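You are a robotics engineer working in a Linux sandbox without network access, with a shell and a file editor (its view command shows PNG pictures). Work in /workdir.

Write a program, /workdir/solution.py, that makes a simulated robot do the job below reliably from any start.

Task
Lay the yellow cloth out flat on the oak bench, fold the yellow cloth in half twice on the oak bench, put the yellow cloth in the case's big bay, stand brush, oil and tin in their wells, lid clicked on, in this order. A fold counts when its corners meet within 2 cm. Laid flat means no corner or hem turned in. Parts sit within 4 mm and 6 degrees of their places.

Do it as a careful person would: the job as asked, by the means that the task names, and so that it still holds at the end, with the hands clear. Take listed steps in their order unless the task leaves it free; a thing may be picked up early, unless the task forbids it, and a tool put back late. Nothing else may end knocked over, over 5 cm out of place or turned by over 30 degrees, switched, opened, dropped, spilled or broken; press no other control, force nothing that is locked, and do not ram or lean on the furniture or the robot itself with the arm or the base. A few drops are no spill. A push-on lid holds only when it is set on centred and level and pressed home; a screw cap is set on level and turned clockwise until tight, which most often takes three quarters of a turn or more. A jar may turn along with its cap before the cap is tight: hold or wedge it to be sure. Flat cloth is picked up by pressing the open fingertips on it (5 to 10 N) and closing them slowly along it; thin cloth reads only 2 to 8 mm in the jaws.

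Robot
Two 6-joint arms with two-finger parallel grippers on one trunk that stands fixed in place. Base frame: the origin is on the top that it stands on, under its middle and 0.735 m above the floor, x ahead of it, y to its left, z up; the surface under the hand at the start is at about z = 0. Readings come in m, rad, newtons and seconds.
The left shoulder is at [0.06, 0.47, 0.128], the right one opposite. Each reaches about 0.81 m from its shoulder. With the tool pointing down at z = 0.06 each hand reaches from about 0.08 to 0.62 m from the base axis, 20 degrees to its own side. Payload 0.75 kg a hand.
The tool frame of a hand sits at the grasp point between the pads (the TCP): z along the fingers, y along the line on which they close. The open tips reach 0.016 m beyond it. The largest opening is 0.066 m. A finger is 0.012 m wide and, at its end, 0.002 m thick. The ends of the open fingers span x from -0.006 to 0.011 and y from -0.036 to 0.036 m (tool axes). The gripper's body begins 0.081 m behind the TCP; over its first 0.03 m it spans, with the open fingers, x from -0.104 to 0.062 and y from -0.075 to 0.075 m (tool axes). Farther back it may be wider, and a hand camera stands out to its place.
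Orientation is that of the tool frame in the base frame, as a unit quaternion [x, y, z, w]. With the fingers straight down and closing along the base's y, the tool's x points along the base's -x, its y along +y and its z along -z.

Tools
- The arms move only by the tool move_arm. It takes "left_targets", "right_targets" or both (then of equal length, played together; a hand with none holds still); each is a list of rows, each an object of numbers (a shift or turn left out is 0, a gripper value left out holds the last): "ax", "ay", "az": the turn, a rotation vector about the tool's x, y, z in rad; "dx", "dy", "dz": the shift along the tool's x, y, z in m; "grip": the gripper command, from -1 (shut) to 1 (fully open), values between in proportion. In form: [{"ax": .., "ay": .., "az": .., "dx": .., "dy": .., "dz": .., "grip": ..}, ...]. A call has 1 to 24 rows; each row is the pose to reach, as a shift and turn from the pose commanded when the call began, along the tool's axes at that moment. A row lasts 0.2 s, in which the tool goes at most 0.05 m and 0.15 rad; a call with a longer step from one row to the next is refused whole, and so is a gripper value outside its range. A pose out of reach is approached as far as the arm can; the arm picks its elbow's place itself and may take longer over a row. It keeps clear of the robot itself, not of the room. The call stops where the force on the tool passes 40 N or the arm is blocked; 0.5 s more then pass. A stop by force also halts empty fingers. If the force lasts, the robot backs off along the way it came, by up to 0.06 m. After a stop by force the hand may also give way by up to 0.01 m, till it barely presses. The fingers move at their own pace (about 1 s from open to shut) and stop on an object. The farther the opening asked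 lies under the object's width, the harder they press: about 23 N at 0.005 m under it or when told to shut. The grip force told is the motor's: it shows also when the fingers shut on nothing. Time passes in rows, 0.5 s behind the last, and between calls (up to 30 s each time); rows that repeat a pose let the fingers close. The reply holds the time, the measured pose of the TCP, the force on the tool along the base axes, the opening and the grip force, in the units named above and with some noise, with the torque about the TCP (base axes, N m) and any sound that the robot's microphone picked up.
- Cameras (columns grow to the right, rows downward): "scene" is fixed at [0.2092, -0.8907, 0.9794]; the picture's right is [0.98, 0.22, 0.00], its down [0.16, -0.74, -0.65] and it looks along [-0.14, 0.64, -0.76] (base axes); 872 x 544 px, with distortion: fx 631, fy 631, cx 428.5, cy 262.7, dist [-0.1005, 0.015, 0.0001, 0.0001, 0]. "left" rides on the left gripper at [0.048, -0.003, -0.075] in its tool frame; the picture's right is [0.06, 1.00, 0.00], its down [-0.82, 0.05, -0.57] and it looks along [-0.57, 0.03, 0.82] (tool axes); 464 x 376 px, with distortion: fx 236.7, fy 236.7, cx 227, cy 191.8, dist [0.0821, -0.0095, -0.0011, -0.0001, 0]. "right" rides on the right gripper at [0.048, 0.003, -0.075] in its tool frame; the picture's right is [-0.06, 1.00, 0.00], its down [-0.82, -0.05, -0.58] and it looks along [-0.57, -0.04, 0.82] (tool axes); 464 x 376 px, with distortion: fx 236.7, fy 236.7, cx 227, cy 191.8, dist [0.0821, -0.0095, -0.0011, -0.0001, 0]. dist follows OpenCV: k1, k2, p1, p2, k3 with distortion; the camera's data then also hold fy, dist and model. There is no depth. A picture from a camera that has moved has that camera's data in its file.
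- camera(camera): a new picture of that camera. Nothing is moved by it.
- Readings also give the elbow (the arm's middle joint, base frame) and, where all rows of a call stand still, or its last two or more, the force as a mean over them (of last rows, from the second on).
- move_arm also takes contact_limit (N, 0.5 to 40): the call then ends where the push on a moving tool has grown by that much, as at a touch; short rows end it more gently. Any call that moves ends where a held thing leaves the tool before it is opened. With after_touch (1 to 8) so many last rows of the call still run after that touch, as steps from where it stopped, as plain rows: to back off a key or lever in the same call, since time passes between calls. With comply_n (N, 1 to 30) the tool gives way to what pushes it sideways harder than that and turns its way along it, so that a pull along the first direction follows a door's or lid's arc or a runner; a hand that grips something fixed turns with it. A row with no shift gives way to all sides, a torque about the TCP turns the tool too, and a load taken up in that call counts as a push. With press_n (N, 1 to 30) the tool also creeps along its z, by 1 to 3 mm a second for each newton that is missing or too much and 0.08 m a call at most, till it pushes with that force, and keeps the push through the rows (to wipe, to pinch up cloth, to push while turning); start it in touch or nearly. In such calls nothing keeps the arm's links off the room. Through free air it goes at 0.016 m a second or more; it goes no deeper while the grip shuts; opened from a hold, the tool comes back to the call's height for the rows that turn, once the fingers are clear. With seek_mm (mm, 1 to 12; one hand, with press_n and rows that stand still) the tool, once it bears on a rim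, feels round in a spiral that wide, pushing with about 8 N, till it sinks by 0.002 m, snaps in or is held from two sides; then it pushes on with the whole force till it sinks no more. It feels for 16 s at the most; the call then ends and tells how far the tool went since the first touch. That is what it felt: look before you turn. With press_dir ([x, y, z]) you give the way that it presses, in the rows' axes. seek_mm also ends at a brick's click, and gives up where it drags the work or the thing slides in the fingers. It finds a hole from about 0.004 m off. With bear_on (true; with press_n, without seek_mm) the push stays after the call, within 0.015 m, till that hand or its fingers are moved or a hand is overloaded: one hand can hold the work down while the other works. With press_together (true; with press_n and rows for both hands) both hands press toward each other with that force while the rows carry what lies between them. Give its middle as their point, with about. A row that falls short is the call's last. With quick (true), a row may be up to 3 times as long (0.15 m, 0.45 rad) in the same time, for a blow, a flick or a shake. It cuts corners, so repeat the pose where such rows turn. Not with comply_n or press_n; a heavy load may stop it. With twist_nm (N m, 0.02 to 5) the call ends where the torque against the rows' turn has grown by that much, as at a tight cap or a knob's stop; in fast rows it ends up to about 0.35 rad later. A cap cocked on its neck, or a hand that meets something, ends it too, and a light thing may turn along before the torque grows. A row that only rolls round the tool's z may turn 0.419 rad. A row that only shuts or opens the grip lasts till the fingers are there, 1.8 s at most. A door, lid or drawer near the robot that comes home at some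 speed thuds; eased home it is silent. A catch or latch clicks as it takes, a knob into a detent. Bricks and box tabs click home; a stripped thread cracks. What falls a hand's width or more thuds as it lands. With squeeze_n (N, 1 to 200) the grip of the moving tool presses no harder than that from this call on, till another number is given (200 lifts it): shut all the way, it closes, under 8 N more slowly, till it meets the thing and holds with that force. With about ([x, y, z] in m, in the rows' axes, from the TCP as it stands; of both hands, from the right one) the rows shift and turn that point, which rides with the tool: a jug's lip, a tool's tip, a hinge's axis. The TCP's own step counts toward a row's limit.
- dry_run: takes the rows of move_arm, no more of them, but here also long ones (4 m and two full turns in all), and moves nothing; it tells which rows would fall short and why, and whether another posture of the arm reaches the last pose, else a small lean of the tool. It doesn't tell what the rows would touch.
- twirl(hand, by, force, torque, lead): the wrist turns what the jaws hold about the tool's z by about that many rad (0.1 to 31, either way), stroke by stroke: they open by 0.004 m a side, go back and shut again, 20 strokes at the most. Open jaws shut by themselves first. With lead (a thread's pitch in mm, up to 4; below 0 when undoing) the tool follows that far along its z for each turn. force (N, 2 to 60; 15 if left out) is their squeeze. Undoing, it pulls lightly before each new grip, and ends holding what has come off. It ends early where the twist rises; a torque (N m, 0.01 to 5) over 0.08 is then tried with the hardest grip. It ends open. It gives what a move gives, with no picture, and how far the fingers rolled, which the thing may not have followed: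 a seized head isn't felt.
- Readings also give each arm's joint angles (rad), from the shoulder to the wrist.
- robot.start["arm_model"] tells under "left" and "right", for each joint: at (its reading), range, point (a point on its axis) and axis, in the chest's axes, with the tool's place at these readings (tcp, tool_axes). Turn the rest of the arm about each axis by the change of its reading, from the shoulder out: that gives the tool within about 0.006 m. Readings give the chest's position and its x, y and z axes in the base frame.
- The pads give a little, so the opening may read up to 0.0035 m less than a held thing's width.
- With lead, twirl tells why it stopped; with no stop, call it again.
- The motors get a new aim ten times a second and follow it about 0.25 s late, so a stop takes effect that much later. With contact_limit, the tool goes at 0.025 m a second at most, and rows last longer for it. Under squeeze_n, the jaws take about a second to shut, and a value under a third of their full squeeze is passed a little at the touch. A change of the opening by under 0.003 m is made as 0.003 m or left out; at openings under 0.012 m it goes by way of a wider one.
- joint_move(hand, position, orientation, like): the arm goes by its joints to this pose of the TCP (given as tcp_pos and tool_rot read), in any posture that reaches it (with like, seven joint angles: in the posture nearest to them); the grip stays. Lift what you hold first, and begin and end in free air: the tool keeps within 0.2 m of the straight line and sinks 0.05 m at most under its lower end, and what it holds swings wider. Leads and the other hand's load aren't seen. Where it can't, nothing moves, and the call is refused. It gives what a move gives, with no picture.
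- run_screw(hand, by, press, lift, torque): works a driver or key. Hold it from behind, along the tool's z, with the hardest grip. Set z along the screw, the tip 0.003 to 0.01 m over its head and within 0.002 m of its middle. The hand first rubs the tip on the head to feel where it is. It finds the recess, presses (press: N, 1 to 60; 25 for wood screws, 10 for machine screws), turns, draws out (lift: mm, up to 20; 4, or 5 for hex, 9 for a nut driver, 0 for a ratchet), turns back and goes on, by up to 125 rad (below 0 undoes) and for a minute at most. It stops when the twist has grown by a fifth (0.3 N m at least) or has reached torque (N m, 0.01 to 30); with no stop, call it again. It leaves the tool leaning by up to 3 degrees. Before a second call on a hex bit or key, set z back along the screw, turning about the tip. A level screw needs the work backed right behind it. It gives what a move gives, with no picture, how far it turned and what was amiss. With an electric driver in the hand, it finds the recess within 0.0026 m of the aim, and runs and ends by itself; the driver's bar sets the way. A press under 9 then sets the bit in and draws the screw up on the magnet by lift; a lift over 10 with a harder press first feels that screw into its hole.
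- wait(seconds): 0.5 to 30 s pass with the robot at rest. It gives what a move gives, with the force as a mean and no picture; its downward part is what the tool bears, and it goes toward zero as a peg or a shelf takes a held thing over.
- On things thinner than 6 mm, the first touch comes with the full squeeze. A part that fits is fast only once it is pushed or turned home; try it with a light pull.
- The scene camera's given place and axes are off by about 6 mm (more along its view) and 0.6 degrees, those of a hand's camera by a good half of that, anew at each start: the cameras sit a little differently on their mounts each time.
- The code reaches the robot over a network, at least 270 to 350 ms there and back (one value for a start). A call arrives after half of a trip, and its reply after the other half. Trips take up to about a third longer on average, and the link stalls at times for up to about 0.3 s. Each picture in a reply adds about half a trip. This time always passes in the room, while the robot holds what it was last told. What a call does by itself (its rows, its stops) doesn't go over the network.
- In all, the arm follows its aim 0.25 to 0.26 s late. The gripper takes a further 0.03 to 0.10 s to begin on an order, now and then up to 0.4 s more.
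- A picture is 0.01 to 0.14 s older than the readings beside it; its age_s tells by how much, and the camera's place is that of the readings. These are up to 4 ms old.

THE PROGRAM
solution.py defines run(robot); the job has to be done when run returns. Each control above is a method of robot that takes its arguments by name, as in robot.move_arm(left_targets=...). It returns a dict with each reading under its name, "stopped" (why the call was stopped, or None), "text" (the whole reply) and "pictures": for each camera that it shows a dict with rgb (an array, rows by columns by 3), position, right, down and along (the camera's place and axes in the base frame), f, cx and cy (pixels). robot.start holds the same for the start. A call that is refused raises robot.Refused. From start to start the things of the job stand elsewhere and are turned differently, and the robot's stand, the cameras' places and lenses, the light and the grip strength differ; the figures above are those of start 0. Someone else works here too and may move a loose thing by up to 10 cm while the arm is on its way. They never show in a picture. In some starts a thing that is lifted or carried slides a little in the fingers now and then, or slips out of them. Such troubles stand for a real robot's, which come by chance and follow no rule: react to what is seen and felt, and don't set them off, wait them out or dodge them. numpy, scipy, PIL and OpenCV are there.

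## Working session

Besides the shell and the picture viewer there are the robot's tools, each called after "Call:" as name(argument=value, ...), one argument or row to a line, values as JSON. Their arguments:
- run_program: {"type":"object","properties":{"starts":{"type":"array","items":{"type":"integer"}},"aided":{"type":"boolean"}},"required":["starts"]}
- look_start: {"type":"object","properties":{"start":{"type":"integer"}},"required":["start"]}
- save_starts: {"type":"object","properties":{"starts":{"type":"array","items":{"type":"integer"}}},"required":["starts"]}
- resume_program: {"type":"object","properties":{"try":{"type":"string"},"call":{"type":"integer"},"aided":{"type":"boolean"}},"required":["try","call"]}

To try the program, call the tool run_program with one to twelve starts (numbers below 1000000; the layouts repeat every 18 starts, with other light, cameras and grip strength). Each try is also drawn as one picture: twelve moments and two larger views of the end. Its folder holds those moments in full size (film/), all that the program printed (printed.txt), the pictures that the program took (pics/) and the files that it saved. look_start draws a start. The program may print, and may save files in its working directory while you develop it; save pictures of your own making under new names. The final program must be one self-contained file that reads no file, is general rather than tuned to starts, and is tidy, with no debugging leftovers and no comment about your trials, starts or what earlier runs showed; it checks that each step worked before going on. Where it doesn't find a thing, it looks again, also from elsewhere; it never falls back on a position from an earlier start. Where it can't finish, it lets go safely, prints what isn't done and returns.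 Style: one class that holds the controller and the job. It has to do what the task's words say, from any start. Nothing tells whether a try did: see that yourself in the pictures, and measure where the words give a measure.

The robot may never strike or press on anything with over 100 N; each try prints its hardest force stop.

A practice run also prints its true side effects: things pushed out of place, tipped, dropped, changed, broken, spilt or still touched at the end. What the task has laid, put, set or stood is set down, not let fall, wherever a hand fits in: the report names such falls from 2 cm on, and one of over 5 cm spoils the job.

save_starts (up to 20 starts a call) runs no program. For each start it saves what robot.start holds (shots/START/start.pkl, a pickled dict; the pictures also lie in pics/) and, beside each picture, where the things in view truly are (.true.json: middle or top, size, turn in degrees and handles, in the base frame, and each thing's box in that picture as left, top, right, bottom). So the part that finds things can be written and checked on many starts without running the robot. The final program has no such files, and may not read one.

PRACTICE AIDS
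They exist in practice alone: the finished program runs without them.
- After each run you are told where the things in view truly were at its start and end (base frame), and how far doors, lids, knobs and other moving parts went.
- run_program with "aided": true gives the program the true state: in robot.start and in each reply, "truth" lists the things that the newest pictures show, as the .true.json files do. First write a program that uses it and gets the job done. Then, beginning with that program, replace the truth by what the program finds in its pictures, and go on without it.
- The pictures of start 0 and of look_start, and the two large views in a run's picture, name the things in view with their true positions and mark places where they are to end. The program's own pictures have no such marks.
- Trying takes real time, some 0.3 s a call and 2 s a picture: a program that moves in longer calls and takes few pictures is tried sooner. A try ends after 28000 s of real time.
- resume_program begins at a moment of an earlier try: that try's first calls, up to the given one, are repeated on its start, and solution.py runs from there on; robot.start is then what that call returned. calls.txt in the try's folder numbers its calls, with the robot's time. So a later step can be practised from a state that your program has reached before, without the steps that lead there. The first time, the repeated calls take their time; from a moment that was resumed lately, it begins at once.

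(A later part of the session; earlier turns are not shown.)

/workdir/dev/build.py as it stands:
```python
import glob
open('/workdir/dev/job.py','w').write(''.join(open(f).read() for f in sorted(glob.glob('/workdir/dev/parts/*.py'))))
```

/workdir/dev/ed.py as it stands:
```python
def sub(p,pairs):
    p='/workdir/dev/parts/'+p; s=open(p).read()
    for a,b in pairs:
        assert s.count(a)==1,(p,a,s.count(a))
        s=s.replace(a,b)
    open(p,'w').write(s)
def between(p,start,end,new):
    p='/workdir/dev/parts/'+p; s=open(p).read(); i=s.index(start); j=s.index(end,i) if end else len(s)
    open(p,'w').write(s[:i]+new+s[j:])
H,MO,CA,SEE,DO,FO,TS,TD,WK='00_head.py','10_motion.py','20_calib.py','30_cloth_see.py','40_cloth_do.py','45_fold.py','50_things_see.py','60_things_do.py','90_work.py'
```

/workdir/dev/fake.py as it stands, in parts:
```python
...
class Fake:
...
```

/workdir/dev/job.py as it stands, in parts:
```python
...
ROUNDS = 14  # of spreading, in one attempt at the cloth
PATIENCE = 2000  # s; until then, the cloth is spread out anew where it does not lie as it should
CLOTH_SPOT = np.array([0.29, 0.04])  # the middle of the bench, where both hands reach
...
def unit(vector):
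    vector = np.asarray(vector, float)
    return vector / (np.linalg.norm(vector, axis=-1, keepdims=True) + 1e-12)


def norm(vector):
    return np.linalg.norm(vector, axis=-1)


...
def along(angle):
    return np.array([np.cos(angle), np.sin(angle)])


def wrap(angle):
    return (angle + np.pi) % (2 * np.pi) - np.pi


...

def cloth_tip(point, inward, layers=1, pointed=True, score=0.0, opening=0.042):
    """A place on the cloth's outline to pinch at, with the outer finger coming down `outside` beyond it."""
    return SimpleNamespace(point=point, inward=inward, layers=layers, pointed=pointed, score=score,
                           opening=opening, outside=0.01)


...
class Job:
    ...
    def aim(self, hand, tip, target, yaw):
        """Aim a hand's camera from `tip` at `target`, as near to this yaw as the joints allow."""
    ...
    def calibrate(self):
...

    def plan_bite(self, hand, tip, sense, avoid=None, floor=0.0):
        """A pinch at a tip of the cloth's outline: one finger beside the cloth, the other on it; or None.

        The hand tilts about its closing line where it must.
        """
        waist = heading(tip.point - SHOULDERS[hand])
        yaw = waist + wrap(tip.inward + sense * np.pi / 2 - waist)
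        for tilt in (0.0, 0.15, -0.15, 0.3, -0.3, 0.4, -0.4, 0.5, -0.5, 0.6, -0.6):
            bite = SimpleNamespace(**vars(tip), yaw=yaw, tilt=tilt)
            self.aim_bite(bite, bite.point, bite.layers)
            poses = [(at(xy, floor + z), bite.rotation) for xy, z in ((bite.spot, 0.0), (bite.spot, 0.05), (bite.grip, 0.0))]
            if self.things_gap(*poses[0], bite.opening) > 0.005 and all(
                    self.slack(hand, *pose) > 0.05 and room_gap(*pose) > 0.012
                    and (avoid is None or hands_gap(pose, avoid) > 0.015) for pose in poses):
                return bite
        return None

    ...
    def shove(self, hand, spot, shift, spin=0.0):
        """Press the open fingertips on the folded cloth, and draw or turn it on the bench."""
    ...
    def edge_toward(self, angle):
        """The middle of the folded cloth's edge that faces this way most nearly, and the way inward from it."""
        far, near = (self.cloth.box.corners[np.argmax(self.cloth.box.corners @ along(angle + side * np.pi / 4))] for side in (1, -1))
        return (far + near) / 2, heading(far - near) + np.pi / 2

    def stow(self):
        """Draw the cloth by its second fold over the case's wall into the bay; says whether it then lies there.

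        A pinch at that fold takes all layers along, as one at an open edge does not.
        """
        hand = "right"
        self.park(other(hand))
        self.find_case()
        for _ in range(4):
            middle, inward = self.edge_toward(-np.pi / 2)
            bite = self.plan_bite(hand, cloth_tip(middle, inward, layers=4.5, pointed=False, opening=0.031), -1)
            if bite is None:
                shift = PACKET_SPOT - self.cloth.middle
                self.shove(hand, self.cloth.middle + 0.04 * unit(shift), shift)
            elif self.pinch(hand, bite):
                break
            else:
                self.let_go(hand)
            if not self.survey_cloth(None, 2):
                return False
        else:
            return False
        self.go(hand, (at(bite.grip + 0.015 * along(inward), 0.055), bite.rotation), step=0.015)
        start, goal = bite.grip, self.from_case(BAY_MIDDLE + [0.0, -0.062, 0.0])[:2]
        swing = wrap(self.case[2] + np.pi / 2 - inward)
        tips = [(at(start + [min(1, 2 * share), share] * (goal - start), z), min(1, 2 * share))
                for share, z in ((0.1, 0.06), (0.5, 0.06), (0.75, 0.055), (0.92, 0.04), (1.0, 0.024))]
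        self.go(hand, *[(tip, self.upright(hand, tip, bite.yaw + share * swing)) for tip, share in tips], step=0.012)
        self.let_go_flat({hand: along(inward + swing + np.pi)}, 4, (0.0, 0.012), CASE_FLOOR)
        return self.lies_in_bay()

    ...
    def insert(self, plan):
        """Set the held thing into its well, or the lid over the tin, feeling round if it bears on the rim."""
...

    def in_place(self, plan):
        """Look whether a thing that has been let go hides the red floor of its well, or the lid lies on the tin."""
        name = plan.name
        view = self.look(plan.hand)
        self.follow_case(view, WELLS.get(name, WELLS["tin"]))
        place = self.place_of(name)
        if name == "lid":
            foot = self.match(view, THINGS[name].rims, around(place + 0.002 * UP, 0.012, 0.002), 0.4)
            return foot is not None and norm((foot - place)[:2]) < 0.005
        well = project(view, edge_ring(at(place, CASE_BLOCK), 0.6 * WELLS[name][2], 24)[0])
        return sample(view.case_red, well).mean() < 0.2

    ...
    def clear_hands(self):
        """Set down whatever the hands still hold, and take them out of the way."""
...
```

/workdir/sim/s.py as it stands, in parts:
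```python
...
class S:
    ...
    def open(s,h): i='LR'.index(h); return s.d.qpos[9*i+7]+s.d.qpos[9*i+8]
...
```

View /tmp/final_packets.png

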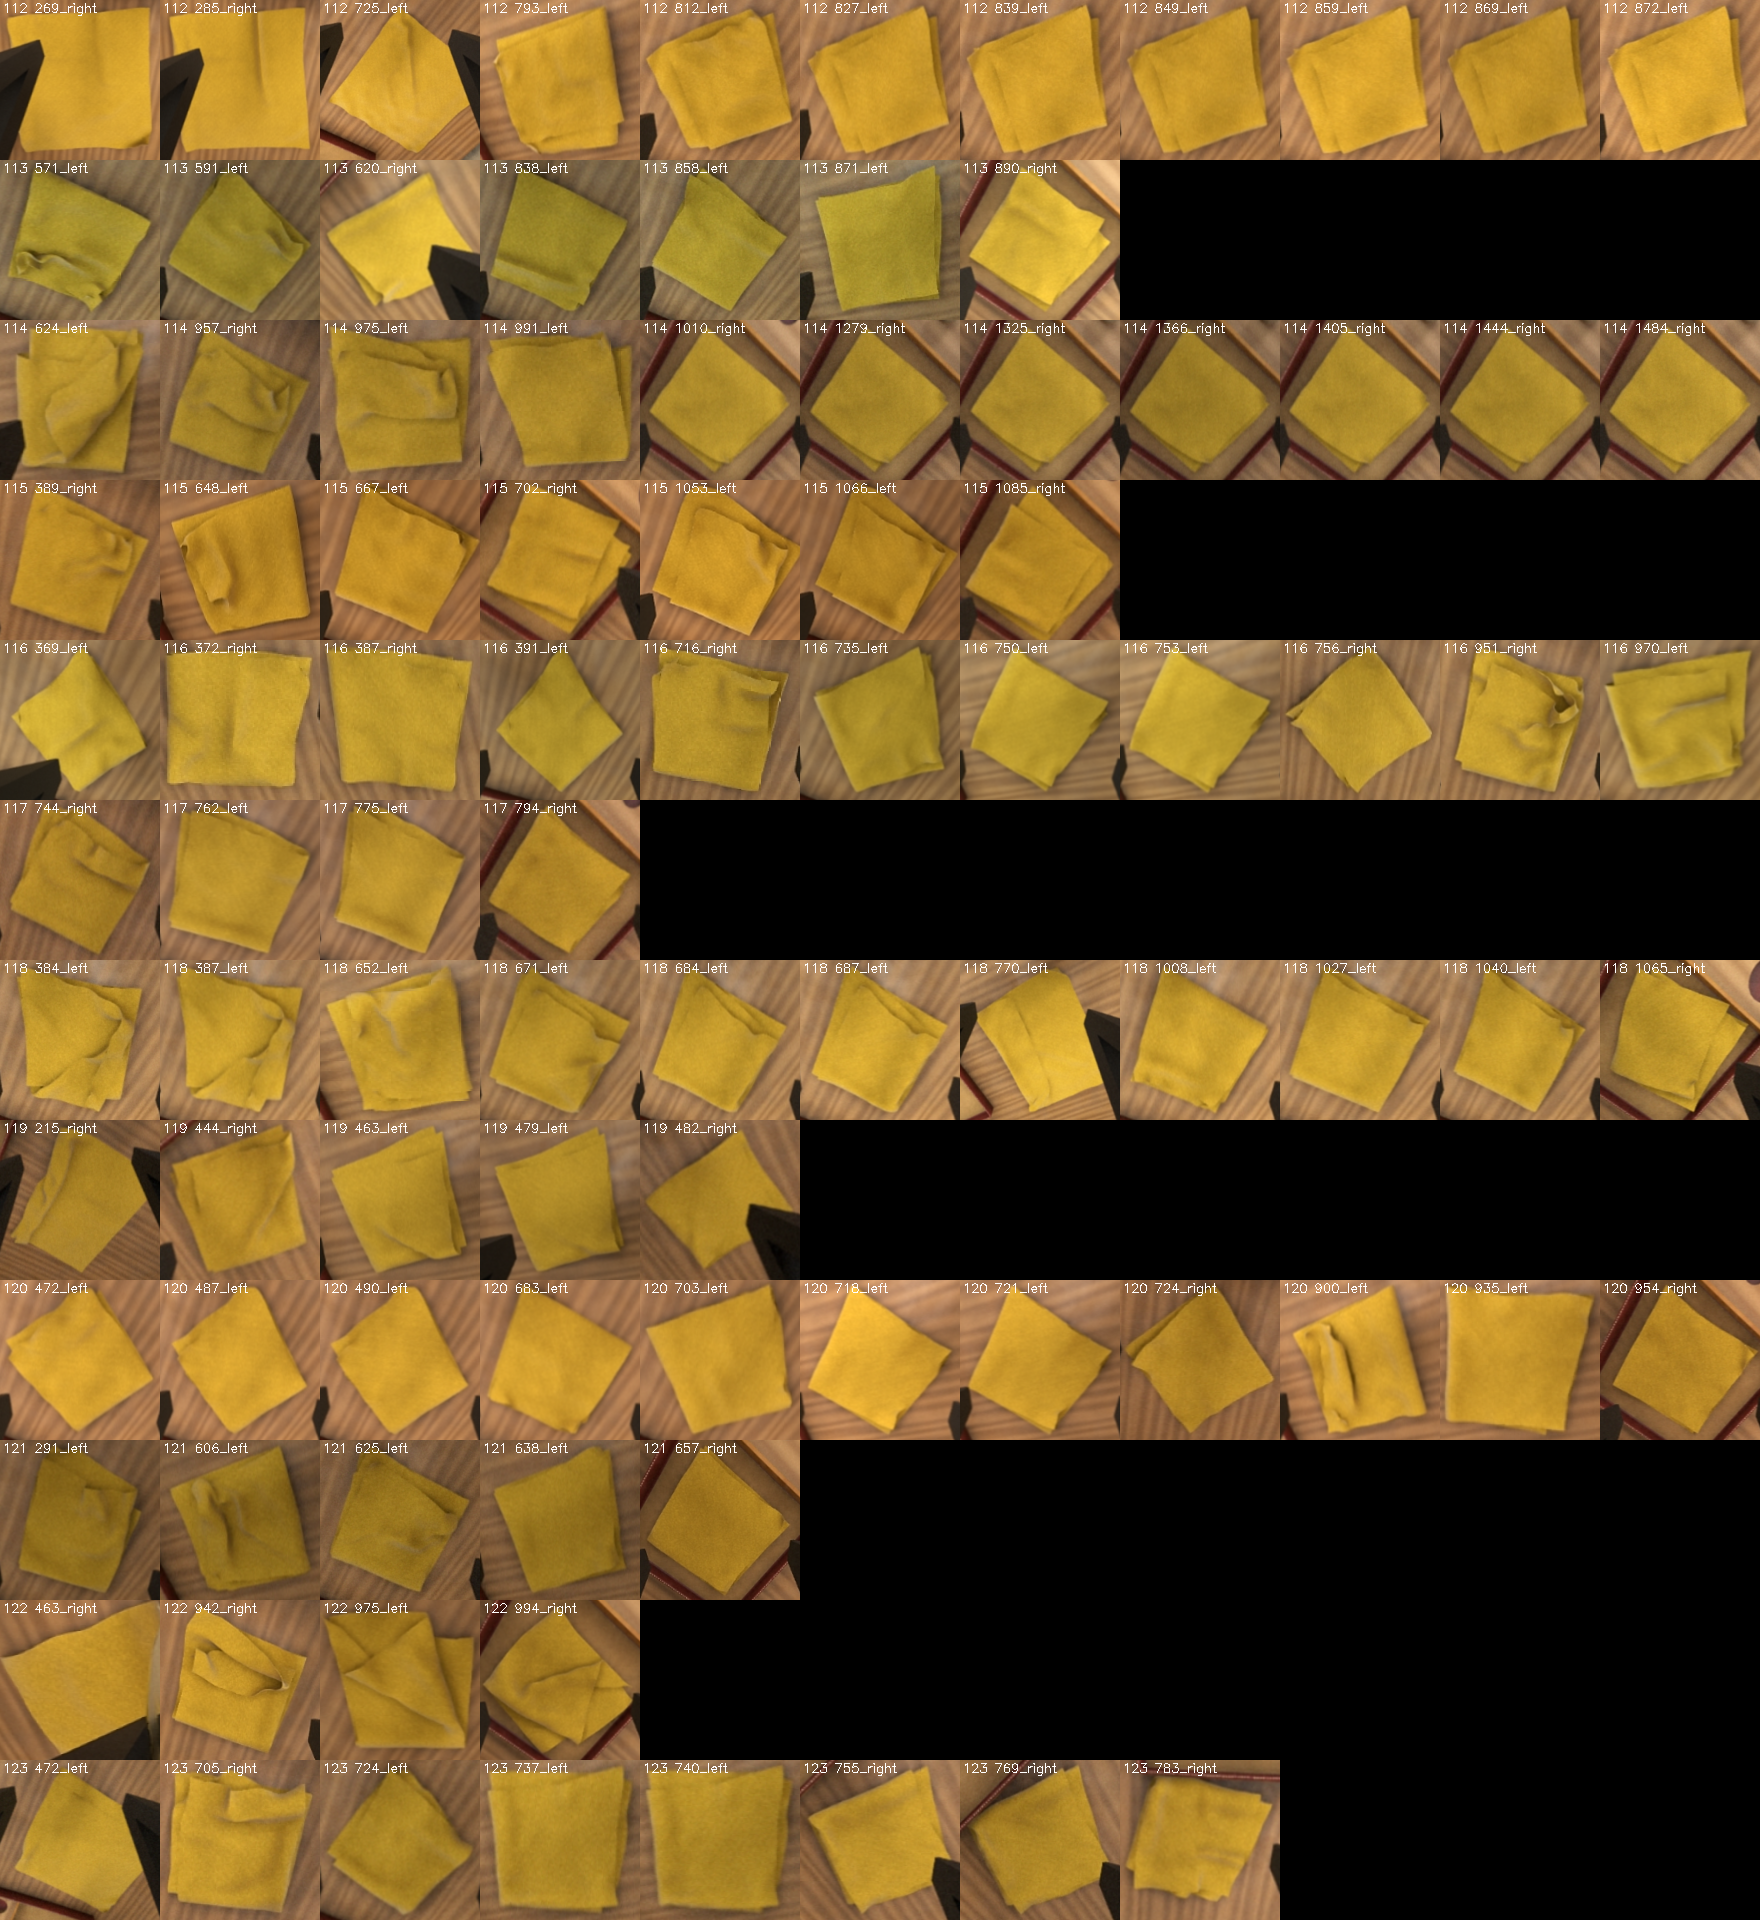

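```bash
cd /workdir/runs; for s in 113 114 115 117 120 121 122; do echo "$s: $(grep -n camera 090_start$s/calls.txt | tail -4 | cut -d: -f2 | tr '\n' '|') last $(tail -1 090_start$s/calls.txt)"; done; grep -h -o "heard:[^']*" 0[4-7]*/log.txt | sort | uniq -c | sort -rn | head; grep -h -B3 -A6 "snap" 07*/log.txt | cut -c1-140 | head -50; sed -n 400,415p /workdir/dev/job.py; python3 - <<'E'
import re,cv2,glob,os,numpy as np
s=open('/workdir/dev/job.py').read()
for name in ['insert','descend','release','in_place']:
    for m in re.finditer(r'\n( *)def %s\(.*?(?=\n\1def |\n\n\n|\Z)'%name,s,re.S):
        print(m.group(0))
rows=[]
for st in (113,122,120,114):
    fs=sorted(glob.glob(f'090_start{st}/pics/*_right.png'),key=lambda f:int(os.path.basename(f).split('_')[0]))[-4:]
    ims=[cv2.imread(f) for f in fs]
    for im,f in zip(ims,fs): cv2.putText(im,f'{st} {os.path.basename(f)}',(4,16),0,.6,(255,255,255),1)
    rows.append(np.hstack(ims))
cv2.imwrite('/tmp/lids.png',np.vstack(rows))
E
```

```text
113: 1021 2206.0 s camera|1051 2257.2 s camera|1069 2282.2 s camera|1090 2307.6 s camera| last 1159 2388.9 s move_arm
114: 1425 2815.4 s camera|1427 2818.6 s camera|1448 2846.2 s camera|1468 2868.4 s camera| last 1485 2895.1 s move_arm
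115: 1225 2615.1 s camera|1255 2665.4 s camera|1271 2687.1 s camera|1292 2711.2 s camera| last 1305 2730.0 s move_arm
117: 941 2021.1 s camera|971 2074.5 s camera|989 2098.9 s camera|1009 2122.2 s camera| last 1024 2144.1 s move_arm
120: 1181 2390.9 s camera|1201 2411.3 s camera|1217 2427.8 s camera|1241 2454.6 s camera| last 1257 2476.5 s move_arm
121: 815 1650.5 s camera|845 1701.1 s camera|862 1724.4 s camera|881 1745.7 s camera| last 895 1765.6 s move_arm
122: 1138 2453.4 s camera|1165 2504.2 s camera|1180 2524.5 s camera|1201 2548.5 s camera| last 1279 2635.9 s move_arm
     22 heard: snap
[591 t=1096 rt=1858] case [ 0.4 -0.2  2.2] 89 95 58.0
[591 t=1096 rt=1858] match blue [0.96] [ 0.1257 -0.2205  0.022 ]
[591 t=1096 rt=1858] in place lid [0.6 2.2 2. ]
[602 t=1109 rt=1873]    ! ['heard: snap']
[602 t=1109 rt=1873] descend right [ 6.  5.  5.  5.  4.  9. 13. 15. 20.] [0.7 1.9 3.2 4.1] [ 0.126  -0.2217  0.0346]
[602 t=1109 rt=1873] pressed lid true [128, -221, 20] tilt 0 model [125, -224, 30] open 0.0 F [0.0, -1.9, 19.9] OFF [0, 0] case [239, -289],
[606 t=1116 rt=1883]   pic 84 scene lab ([[0.452, -0.115, 0.001], [0.415, 0.162, 0.002], [0.138, 0.193, 0.006], [0.151, -0.101, 0.001]], 0.9
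[606 t=1116 rt=1883]   final tin ([128, -222, 18], 0, [0.005, 0.03]) model [126, -223, 4]
[606 t=1116 rt=1883]   final lid ([128, -222, 26], 0, [0.02, 0.032]) model [126, -223, 20]
[606 t=1116 rt=1883]   final oil ([128, -294, 45], 0, [0.005, 0.085]) model [125, -293, 4]
--
[633 t=1182 rt=2249] case [ 0.8 -1.8 -2.7] 46 50 32.0
[633 t=1182 rt=2249] match blue [0.95] [ 0.1258 -0.2219  0.022 ]
[633 t=1182 rt=2249] in place lid [0.2 3.  2. ]
[642 t=1194 rt=2261]    ! ['heard: snap']
[643 t=1195 rt=2263] descend right [ 4.  5.  4.  4.  6. 13. 14. 24.] [-0.1  1.1  1.7  3.1] [ 0.126  -0.2256  0.0351]
[643 t=1195 rt=2263] pressed lid true [130, -222, 20] tilt 0 model [125, -227, 32] open 0.0 F [-0.6, -5.5, 24.0] OFF [0, 0] case [241, -290]
[648 t=1205 rt=2277]   pic 90 scene lab ([[0.357, -0.166, 0.003], [0.216, 0.01, 0.001], [-0.046, -0.073, 0.009], [0.086, -0.163, 0.001]], 0.
[648 t=1205 rt=2277]   final tin ([130, -222, 18], 0, [0.005, 0.03]) model [126, -226, 4]
[648 t=1205 rt=2277]   final lid ([130, -222, 26], 0, [0.02, 0.032]) model [126, -226, 20]
[648 t=1205 rt=2277]   final oil ([129, -294, 45], 0, [0.005, 0.085]) model [126, -296, 4]
--
[970 t=1558 rt=2866] case [  2.6  -1.4 -11.5] 67 69 49.0
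[970 t=1558 rt=2866] match blue [0.96] [ 0.1248 -0.2228  0.022 ]
[970 t=1558 rt=2866] in place lid [-1.4  2.2  2. ]
[980 t=1569 rt=2881]    ! ['heard: snap']
[981 t=1570 rt=2884] descend right [ 4.  4.  4.  4.  4.  5.  8. 11. 20.] [-0.2  0.7  1.5  2.5] [ 0.1271 -0.225   0.033 ]
[981 t=1570 rt=2884] pressed lid true [127, -224, 20] tilt 0 model [127, -225, 28] open 0.0 F [-0.8, -2.6, 20.4] OFF [0, 0] case [239, -290]
[986 t=1580 rt=2898]   pic 115 scene lab ([[0.179, -0.226, 0.017], [0.214, -0.235, 0.006], [0.206, -0.239, 0.006], [0.184, -0.216, 0.007]], 
[986 t=1580 rt=2898]   final tin ([127, -224, 18], 0, [0.005, 0.03]) model [127, -225, 4]
[986 t=1580 rt=2898]   final lid ([127, -224, 26], 0, [0.02, 0.032]) model [127, -225, 20]
[986 t=1580 rt=2898]   final oil ([127, -295, 45], 0, [0.005, 0.085]) model [127, -295, 4]
--
[653 t=1243 rt=2557] case [-0.1 -0.   2.5] 55 66 29.0
[653 t=1243 rt=2557] match blue [0.96] [ 0.1291 -0.2239  0.022 ]
[653 t=1243 rt=2557] in place lid [0.9 2.  2. ]
[665 t=1257 rt=2571]    ! ['heard: snap']
[666 t=1258 rt=2573] descend right [ 4.  5.  4.  4.  3.  4.  3.  3.  8. 12. 23.] [0.6 1.9 2.2 3.7] [ 0.1294 -0.2255  0.0312]
[666 t=1258 rt=2573] pressed lid true [128, -223, 20] tilt 0 model [130, -225, 26] open 0.0 F [-0.6, -2.0, 23.1] OFF [0, 0] case [240, -290]
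[670 t=1266 rt=2582]   pic 100 scene lab ([[0.197, -0.22, 0.016], [0.206, -0.206, 0.009], [0.204, -0.204, 0.01], [0.203, -0.206, 0.01]], 0.2
[670 t=1266 rt=2582]   final tin None model [129, -226, 4]
[670 t=1266 rt=2582]   final lid ([128, -224, 26], 0, [0.02, 0.032]) model [129, -226, 20]
[670 t=1266 rt=2582]   final oil ([128, -293, 45], 0, [0.005, 0.085]) model [129, -296, 4]
--
[677 t=1298 rt=2717] case [ 0.1 -0.1  0. ] 78 83 49.0
[677 t=1298 rt=2717] match blue [0.96] [ 0.1325 -0.227   0.022 ]
[677 t=1298 rt=2717] in place lid [0.2 1.8 2. ]
[688 t=1312 rt=2731]    ! ['heard: snap']
[689 t=1313 rt=2733] descend right [ 4.  3.  4.  4.  4.  5. 11. 13. 16. 24.] [1.4 2.4 3.2 4.6] [ 0.1326 -0.2276  0.0336]
[689 t=1313 rt=2733] pressed lid true [129, -222, 20] tilt 0 model [133, -228, 29] open 0.0 F [-2.1, -5.0, 24.4] OFF [0, 0] case [240, -290]
        return self.reachable(hand, tip, hand_down(yaw, lean))

    def opening(self, hand):
        return self.reading[f"{hand}_opening"]

    # ------------------------------------------------------------------ motion

    def call(self, control, **arguments):
        reply = getattr(self.robot, control)(**arguments)
        if "left_tcp_pos" in reply:
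            self.reading = reply
            self.heard += reply["text"].partition("heard:")[2]
        return reply

    def between(self, hand, start, end, count):
        """`count` poses on the straight way from one pose to another; big turns follow the joints."""

    def insert(self, plan):
        """Set the held thing into its well, or the lid over the tin, feeling round if it bears on the rim."""
        rim = CASE_FLOOR + THINGS["tin"].height if plan.name == "lid" else CASE_BLOCK
        for offset in ((0, 0), (0, 0), (1, 0), (-1, 0), (0, 1), (0, -1)):
            place = self.line_up(plan)
            if place is None:
                break
            self.bring(plan, at(place[:2] + plan.last[:2, :2] @ offset * 0.0015, rim + 0.011), step=0.006)
            self.settle(plan.hand, within=0.0006)
            self.descend(plan.hand, rim + 0.02 - place[2], step=0.0015, trimmed=0.014)
            if self.holds(plan) and self.held_foot(plan)[2] < (rim + place[2]) / 2 + 0.002:
                return True
            self.bring(plan, at(self.held_foot(plan), rim + 0.012), step=0.008)
        return False


    def descend(self, hand, depth, step=0.002, push=3.5, trimmed=0.0):
        """Lower a hand from its goal in small steps until it bears with this force, or lags as if it did.

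        For the first `trimmed` metres it is steered sideways too.
        """
        tip, rotation = self.arms[hand].goal
        forces, lags = [], []
        for drop in np.arange(step, depth + step / 2, step):
            stopped = self.go(hand, (tip - drop * UP, rotation), free=np.array([1, 1, 0]) * (drop < trimmed))
            forces.append(self.reading[f"{hand}_force"][2])
            lags.append(self.pose(hand)[0][2] - tip[2] + drop)
            friction = np.clip(np.median(forces[:3]), 4.5, 12.0)
            if stopped or forces[-1] > friction + push or lags[-1] > min(lags) + 0.005 + 0.0004 * push:
                break


    def release(self, plan, foot):
        """Open the jaws a little and draw the hand up off the thing."""
        thing = THINGS[plan.name]
        self.set_jaws([plan.hand], [min(OPEN, max(thing.width + 0.01, self.opening(plan.hand)))] * 2, squeeze_n=200)
        tip, rotation = self.pose(plan.hand)
        self.go(plan.hand, *[(at(tip, max(tip[2], z)), rotation) for z in (foot[2] + thing.height + 0.01, 0.11)], step=0.015)
        self.feet[plan.name] = foot


    def in_place(self, plan):
        """Look whether a thing that has been let go hides the red floor of its well, or the lid lies on the tin."""
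        name = plan.name
        view = self.look(plan.hand)
        self.follow_case(view, WELLS.get(name, WELLS["tin"]))
        place = self.place_of(name)
        if name == "lid":
            foot = self.match(view, THINGS[name].rims, around(place + 0.002 * UP, 0.012, 0.002), 0.4)
            return foot is not None and norm((foot - place)[:2]) < 0.005
        well = project(view, edge_ring(at(place, CASE_BLOCK), 0.6 * WELLS[name][2], 24)[0])
        return sample(view.case_red, well).mean() < 0.2
```

View /tmp/lids.png

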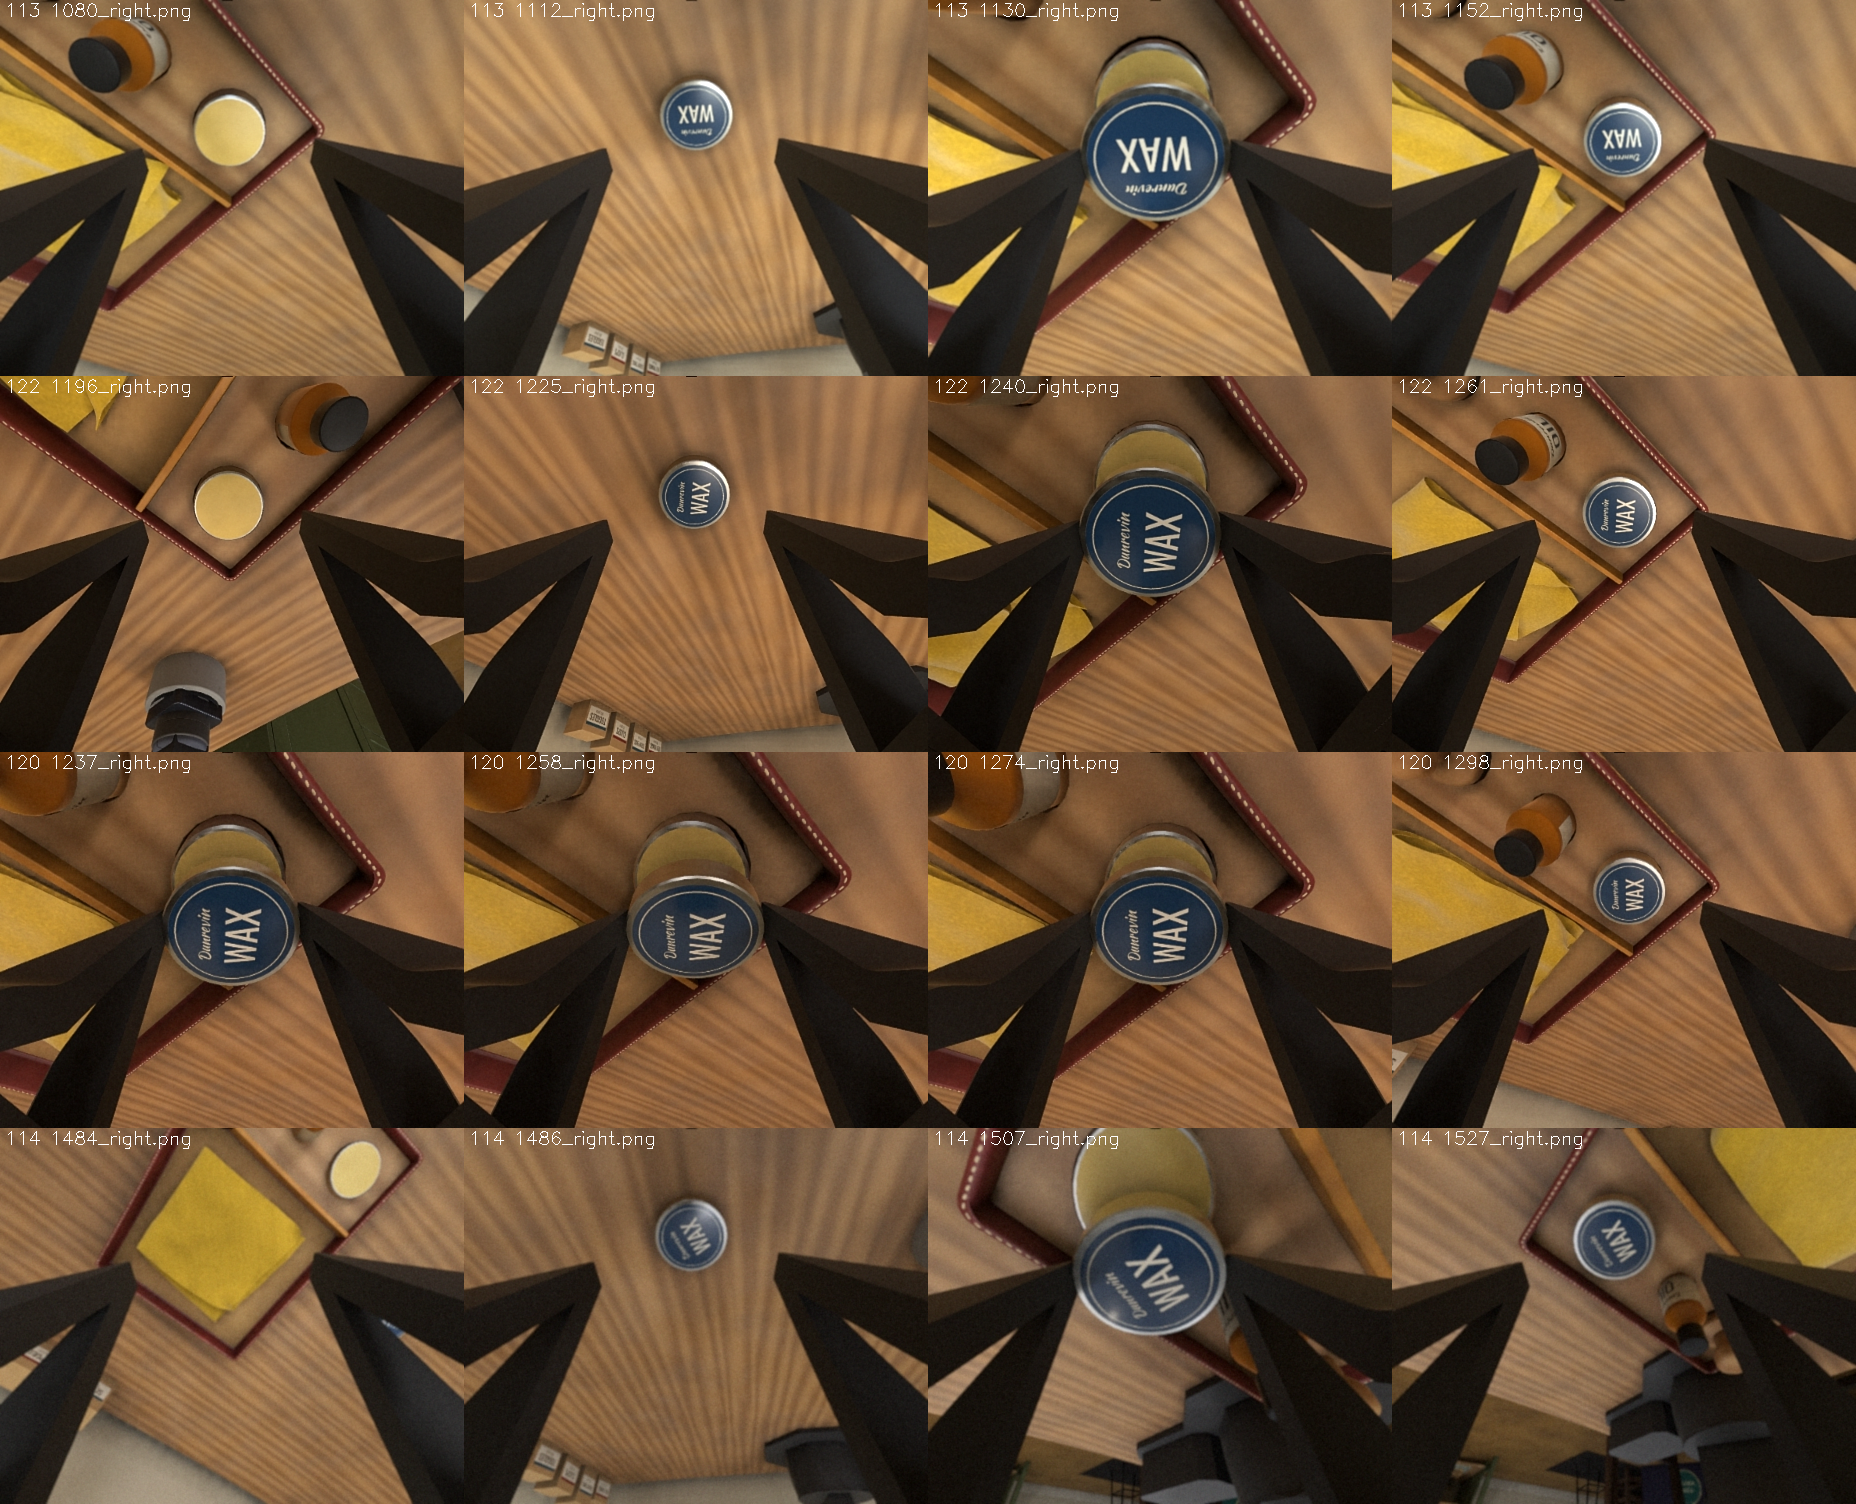

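```bash
cd /workdir/runs; grep -h "final lid" 0*/log.txt | sed 's/.*final lid//' | cut -c1-24 | sort | uniq -c | sort -rn | head -20; ls 090_start112/pics/*.png | xargs -n1 basename | sort -n | tail -16 | tr '\n' ' '; echo; sed -n '735,830p' 090_start112/calls.txt | awk '{printf "%s:%s%s ", $1,$2,($4=="camera"?"C":"")}'; python3 - <<'E'
import re
s=open('/workdir/dev/job.py').read()
for name in ['plan_bite','pinch','cloth_tip']:
    for m in re.finditer(r'\n( *)def %s\(.*?(?=\n\1def |\n\n\n|\Z)'%name,s,re.S):
        print(m.group(0))
import cv2,glob,os,numpy as np
fs=sorted(glob.glob('090_start112/pics/*_scene.png'),key=lambda f:int(os.path.basename(f).split('_')[0]))[-9:]
ims=[cv2.imread(f)[60:360,250:750] for f in fs]
for im,f in zip(ims,fs): cv2.putText(im,os.path.basename(f),(4,16),0,.6,(255,255,255),1)
cv2.imwrite('/tmp/s112.png',np.vstack([np.hstack(ims[i:i+3]) for i in (0,3,6)]))
E
```

```text
      3  ([233, 436, 6], 0, [0.0
      2  ([352, 395, 6], 0, [0.0
      2  ([306, 433, 6], 0, [0.0
      2  ([220, 422, 6], 0, [0.0
      2  ([218, 407, 6], 0, [0.0
      2  ([130, -220, 26], 0, [0
      2  ([129, -224, 26], 0, [0
      2  ([129, -222, 26], 0, [0
      2  ([128, -223, 26], 0, [0
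      1  None model [481, 400, 0
      1  None model [381, 500, 0
      1  ([451, 401, 6], 0, [0.0
      1  ([339, 367, 6], 0, [0.0
      1  ([337, 497, 6], 0, [0.0
      1  ([281, 498, 6], 0, [0.0
      1  ([277, 457, 6], 0, [0.0
      1  ([231, 431, 6], 0, [0.0
      1  ([188, -30, 30], 80, [-
      1  ([130, -222, 26], 0, [0
      1  ([129, -223, 26], 0, [0
839_left.png 846_scene.png 849_left.png 856_scene.png 859_left.png 866_scene.png 869_left.png 870_scene.png 872_left.png 881_scene.png 883_left.png 885_left.png 892_right.png 910_scene.png 914_left.png 916_left.png 
735:1696.9 736:1700.2 737:1700.5C 738:1704.8 739:1709.5 740:1711.0 741:1712.2 742:1716.4 743:1718.1 744:1719.5 745:1720.8 746:1724.4 747:1726.1 748:1730.8 749:1732.8 750:1737.1 751:1741.4 752:1743.2 753:1743.6C 754:1749.0 755:1752.7 756:1753.0C 757:1757.3 758:1760.8 759:1764.0 760:1765.9 761:1767.9 762:1771.8 763:1773.9 764:1777.7 765:1780.0 766:1781.8 767:1782.2C 768:1786.3 769:1789.7 770:1793.2 771:1793.5C 772:1797.8 773:1800.7 774:1801.0C 775:1804.1 776:1806.2 777:1808.8 778:1811.5 779:1813.3 780:1813.7C 781:1819.2 782:1822.8 783:1823.2C 784:1827.4 785:1832.2 786:1834.3 787:1837.0 788:1839.6 789:1841.5 790:1841.8C 791:1847.3 792:1851.0 793:1851.3C 794:1855.5 795:1860.3 796:1862.4 797:1865.1 798:1867.7 799:1869.6 800:1870.0C 801:1875.4 802:1879.1 803:1879.5C 804:1883.6 805:1888.5 806:1890.6 807:1893.2 808:1895.9 809:1897.8 810:1898.1C 811:1903.6 812:1907.3 813:1907.6C 814:1908.5C 815:1910.0 816:1910.3C 817:1915.9 818:1918.9 819:1923.6 820:1925.4 821:1929.2 822:1933.1 823:1934.8 824:1937.2 825:1937.6C 826:1941.6 827:1942.0C 828:1945.4 829:1945.7C 830:1948.4 
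    def plan_bite(self, hand, tip, sense, avoid=None, floor=0.0):
        """A pinch at a tip of the cloth's outline: one finger beside the cloth, the other on it; or None.

        The hand tilts about its closing line where it must.
        """
        waist = heading(tip.point - SHOULDERS[hand])
        yaw = waist + wrap(tip.inward + sense * np.pi / 2 - waist)
        for tilt in (0.0, 0.15, -0.15, 0.3, -0.3, 0.4, -0.4, 0.5, -0.5, 0.6, -0.6):
            bite = SimpleNamespace(**vars(tip), yaw=yaw, tilt=tilt)
            self.aim_bite(bite, bite.point, bite.layers)
            poses = [(at(xy, floor + z), bite.rotation) for xy, z in ((bite.spot, 0.0), (bite.spot, 0.05), (bite.grip, 0.0))]
            if self.things_gap(*poses[0], bite.opening) > 0.005 and all(
                    self.slack(hand, *pose) > 0.05 and room_gap(*pose) > 0.012
                    and (avoid is None or hands_gap(pose, avoid) > 0.015) for pose in poses):
                return bite
        return None

    @staticmethod

    def pinch(self, hand, bite):
        """Look at a tip of the cloth from close above and take it, in up to three ways."""
        for again, extra in enumerate((0.0, -1.0, 1.5)):
            if self.travel(hand, at(bite.spot, 0.0) - 0.06 * bite.rotation[:, 2], bite.rotation, OPEN,
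                           height=0.04 if again else 0.09):
                return False
            point = self.sight_tip(hand, bite)
            if point is None:
                return False
            bite.opening += 0.004 * bool(again)
            self.aim_bite(bite, point, bite.layers + extra)
            if self.nip(hand, bite):
                return True
        return False


def cloth_tip(point, inward, layers=1, pointed=True, score=0.0, opening=0.042):
    """A place on the cloth's outline to pinch at, with the outer finger coming down `outside` beyond it."""
    return SimpleNamespace(point=point, inward=inward, layers=layers, pointed=pointed, score=score,
                           opening=opening, outside=0.01)
```

View /tmp/s112.png

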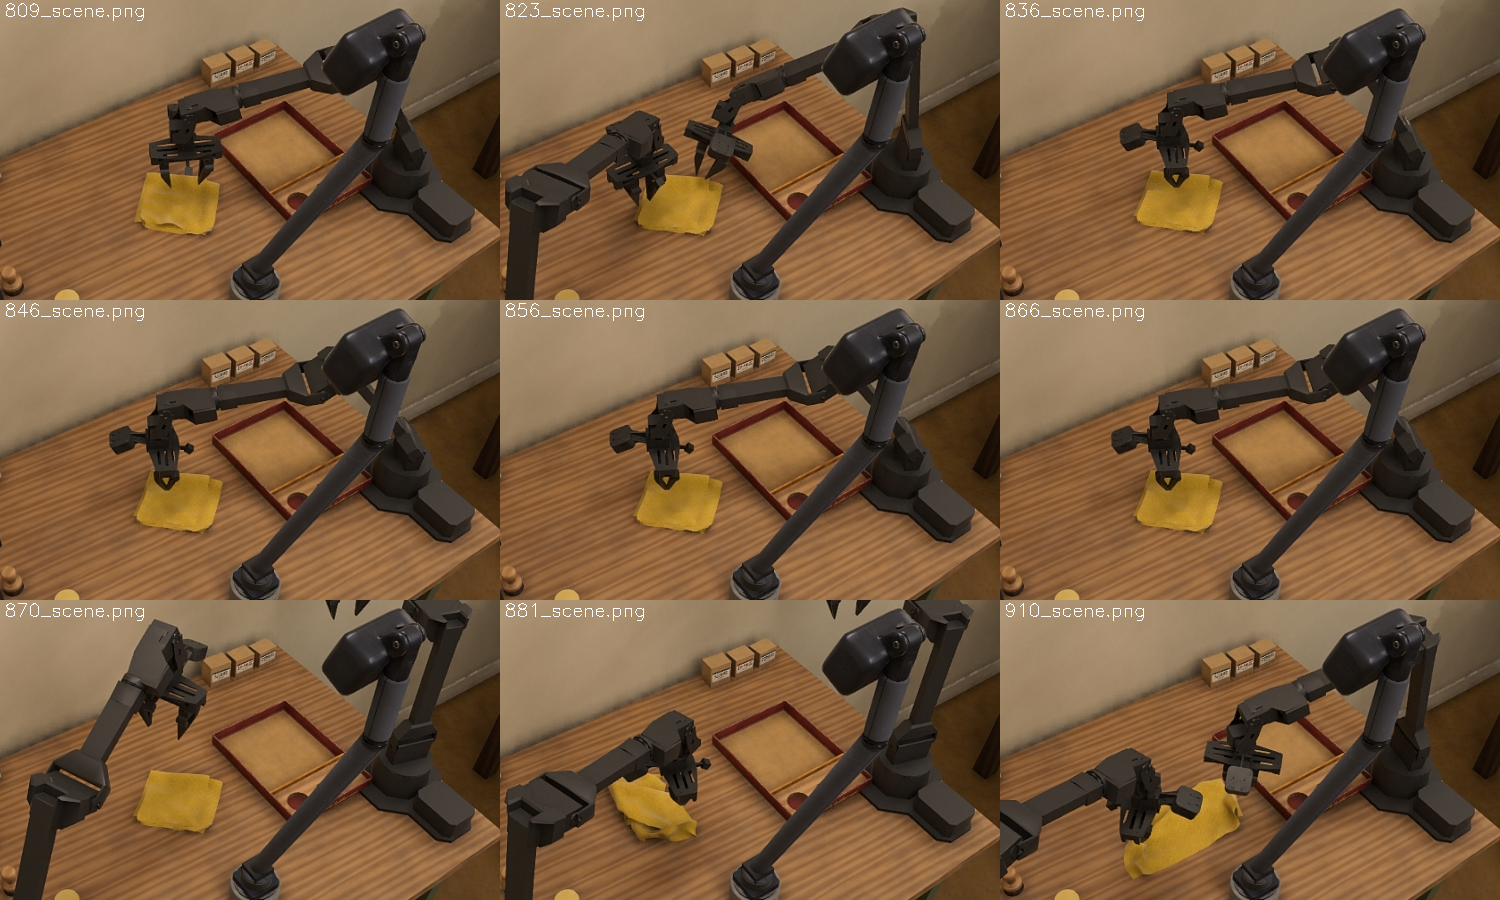

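```bash
cd /workdir/dev; python3 - <<'E'
from ed import *
sub(H,[('PATIENCE = 2000 ','PATIENCE = 8000 ')])
sub(FO,[('''            middle, inward = self.edge_toward(-np.pi / 2)
''','''            middle, inward = self.edge_toward(-np.pi / 2)
            swing = wrap(self.case[2] + np.pi / 2 - inward)
'''),
('self.shove(hand, self.cloth.middle + 0.04 * unit(shift), shift)','self.shove(hand, self.cloth.middle + 0.04 * unit(shift), shift, swing)'),
('''-0.062, 0.0])[:2]
        swing = wrap(self.case[2] + np.pi / 2 - inward)
''','''-0.062, 0.0])[:2]
''')])
E
python3 build.py; diff sol_090.py job.py; cat job.py wrap_tail.py > /workdir/tmp/sol_check.py
cat > t44.py <<'E'
import sys; sys.path.insert(0,'/workdir/dev'); sys.path.insert(0,'/workdir/tmp')
from fake import *
import sol_check as S
os.chdir('/workdir/tmp')
E=S.Exp
E.calibrate_on=lambda s,h,L:[s.aim(h,*x) for x in L]
j=E(Fake(13)); j.calibrate()
E.find_case=lambda s,*a:None; E.pinch=lambda s,*a:True; E.lies_in_bay=lambda s:True
def lay(m,a):
    c=m+np.array([S.along(a+np.pi/4+k*np.pi/2) for k in range(4)])*.111
    j.cloth=SimpleNamespace(box=SimpleNamespace(corners=c,tips=c),middle=m)
sh=E.shove
for a in (0.,.4,-.4,.7,-.7):
  for m in ([.285,-.005],[.33,.06]):
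    lay(np.array(m),a); log=[]
    E.shove=lambda s,h,spot,shift,spin=0.:(log.append(round(float(spin),2)),sh(s,h,spot,shift,spin))
    E.survey_cloth=lambda s,*x:lay(S.PACKET_SPOT+.001,a+log[-1]) or True
    print(a,m,j.stow(),log)
j.clear_hands(); print('ok')
E
timeout 120 python3 t44.py 2>&1 | tail -14; cp job.py ../solution.py; cd /tmp; python3 -c "
import sys; sys.path.insert(0,'/workdir'); import solution; print(solution.PATIENCE, solution.run)"; grep -c "^class " /workdir/solution.py; grep -n "pickle\|truth\| open(" /workdir/solution.py
```

```text
71c71
< PATIENCE = 2000  # s; until then, the cloth is spread out anew where it does not lie as it should
---
> PATIENCE = 8000  # s; until then, the cloth is spread out anew where it does not lie as it should
1680a1681
>             swing = wrap(self.case[2] + np.pi / 2 - inward)
1684c1685
<                 self.shove(hand, self.cloth.middle + 0.04 * unit(shift), shift)
---
>                 self.shove(hand, self.cloth.middle + 0.04 * unit(shift), shift, swing)
1695d1695
<         swing = wrap(self.case[2] + np.pi / 2 - inward)
0.0 [0.285, -0.005] True []
0.0 [0.33, 0.06] True []
0.4 [0.285, -0.005] True []
0.4 [0.33, 0.06] True []
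-0.4 [0.285, -0.005] True []
-0.4 [0.33, 0.06] True []
0.7 [0.285, -0.005] True []
0.7 [0.33, 0.06] True []
-0.7 [0.285, -0.005] True []
-0.7 [0.33, 0.06] True []
ok
8000 <function run at 0x7f768062b1a0>
1
```

```bash
cd /workdir/dev; cat > t45.py <<'E'
exec(open('/workdir/dev/t44.py').read().split('for a in (0.,')[0])
for m in ([.285,-.005],[.285,.03],[.26,0.],[.31,0.],[.285,-.04]):
    out=[]
    for a in np.arange(-.78,.79,.13):
        lay(np.array(m),a); p,i=j.edge_toward(-np.pi/2)
        out.append('.' if j.plan_bite('right',S.cloth_tip(p,i,layers=4.5,pointed=False,opening=.031),-1) else 'X')
    print(m,''.join(out))
pb=E.plan_bite
for a in (0.,.4,-.4,.77,-.77):
    lay(np.array([.29,.01]),a); log=[]
    E.plan_bite=lambda s,*x,**k:pb(s,*x,**k) if log else None
    E.shove=lambda s,h,spot,shift,spin=0.:(log.append(round(float(spin),2)),sh(s,h,spot,shift,spin))
    E.survey_cloth=lambda s,*x:lay(S.PACKET_SPOT+.001,a+log[-1]) or True
    print(a,j.stow(),log)
E
timeout 120 python3 t45.py 2>&1 | tail -14; cmp job.py ../solution.py && echo same; python3 - <<'E'
import numpy as np, itertools
C={113:[[192,-236,7],[213,-208,6],[213,-207,12],[211,-209,18]],114:[[206,-212,13],[205,-224,23],[219,-215,10],[224,-216,10]],115:[[210,-208,6],[217,-214,10],[213,-237,11],[239,-209,7]],117:[[195,-235,15],[196,-230,6],[195,-230,8],[213,-228,21]],120:[[192,-226,17],[199,-228,24],[199,-224,6],[201,-226,11]],121:[[210,-215,6],[218,-222,9],[211,-211,27],[212,-223,32]],122:[[248,-192,12],[248,-195,10],[224,-201,15],[236,-187,15]]}
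for s,c in C.items():
    c=np.array(c,float); d=[a-b for a,b in itertools.combinations(c,2)]
    print(s,round(max(np.linalg.norm(x) for x in d),1),round(max(np.linalg.norm(x[:2]) for x in d),1))
E
```

```text
[0.285, -0.005] .............
[0.285, 0.03] .............
[0.26, 0.0] .............
[0.31, 0.0] .............
[0.285, -0.04] ....XXXXX....
0.0 True [-0.01]
0.4 True [-0.41]
-0.4 True [0.39]
0.77 True [-0.78]
-0.77 True [0.76]
same
113 36.2 35.8
114 24.4 20.6
115 38.4 38.2
117 22.8 19.3
120 18.4 9.0
121 27.3 13.0
122 25.8 25.6
```

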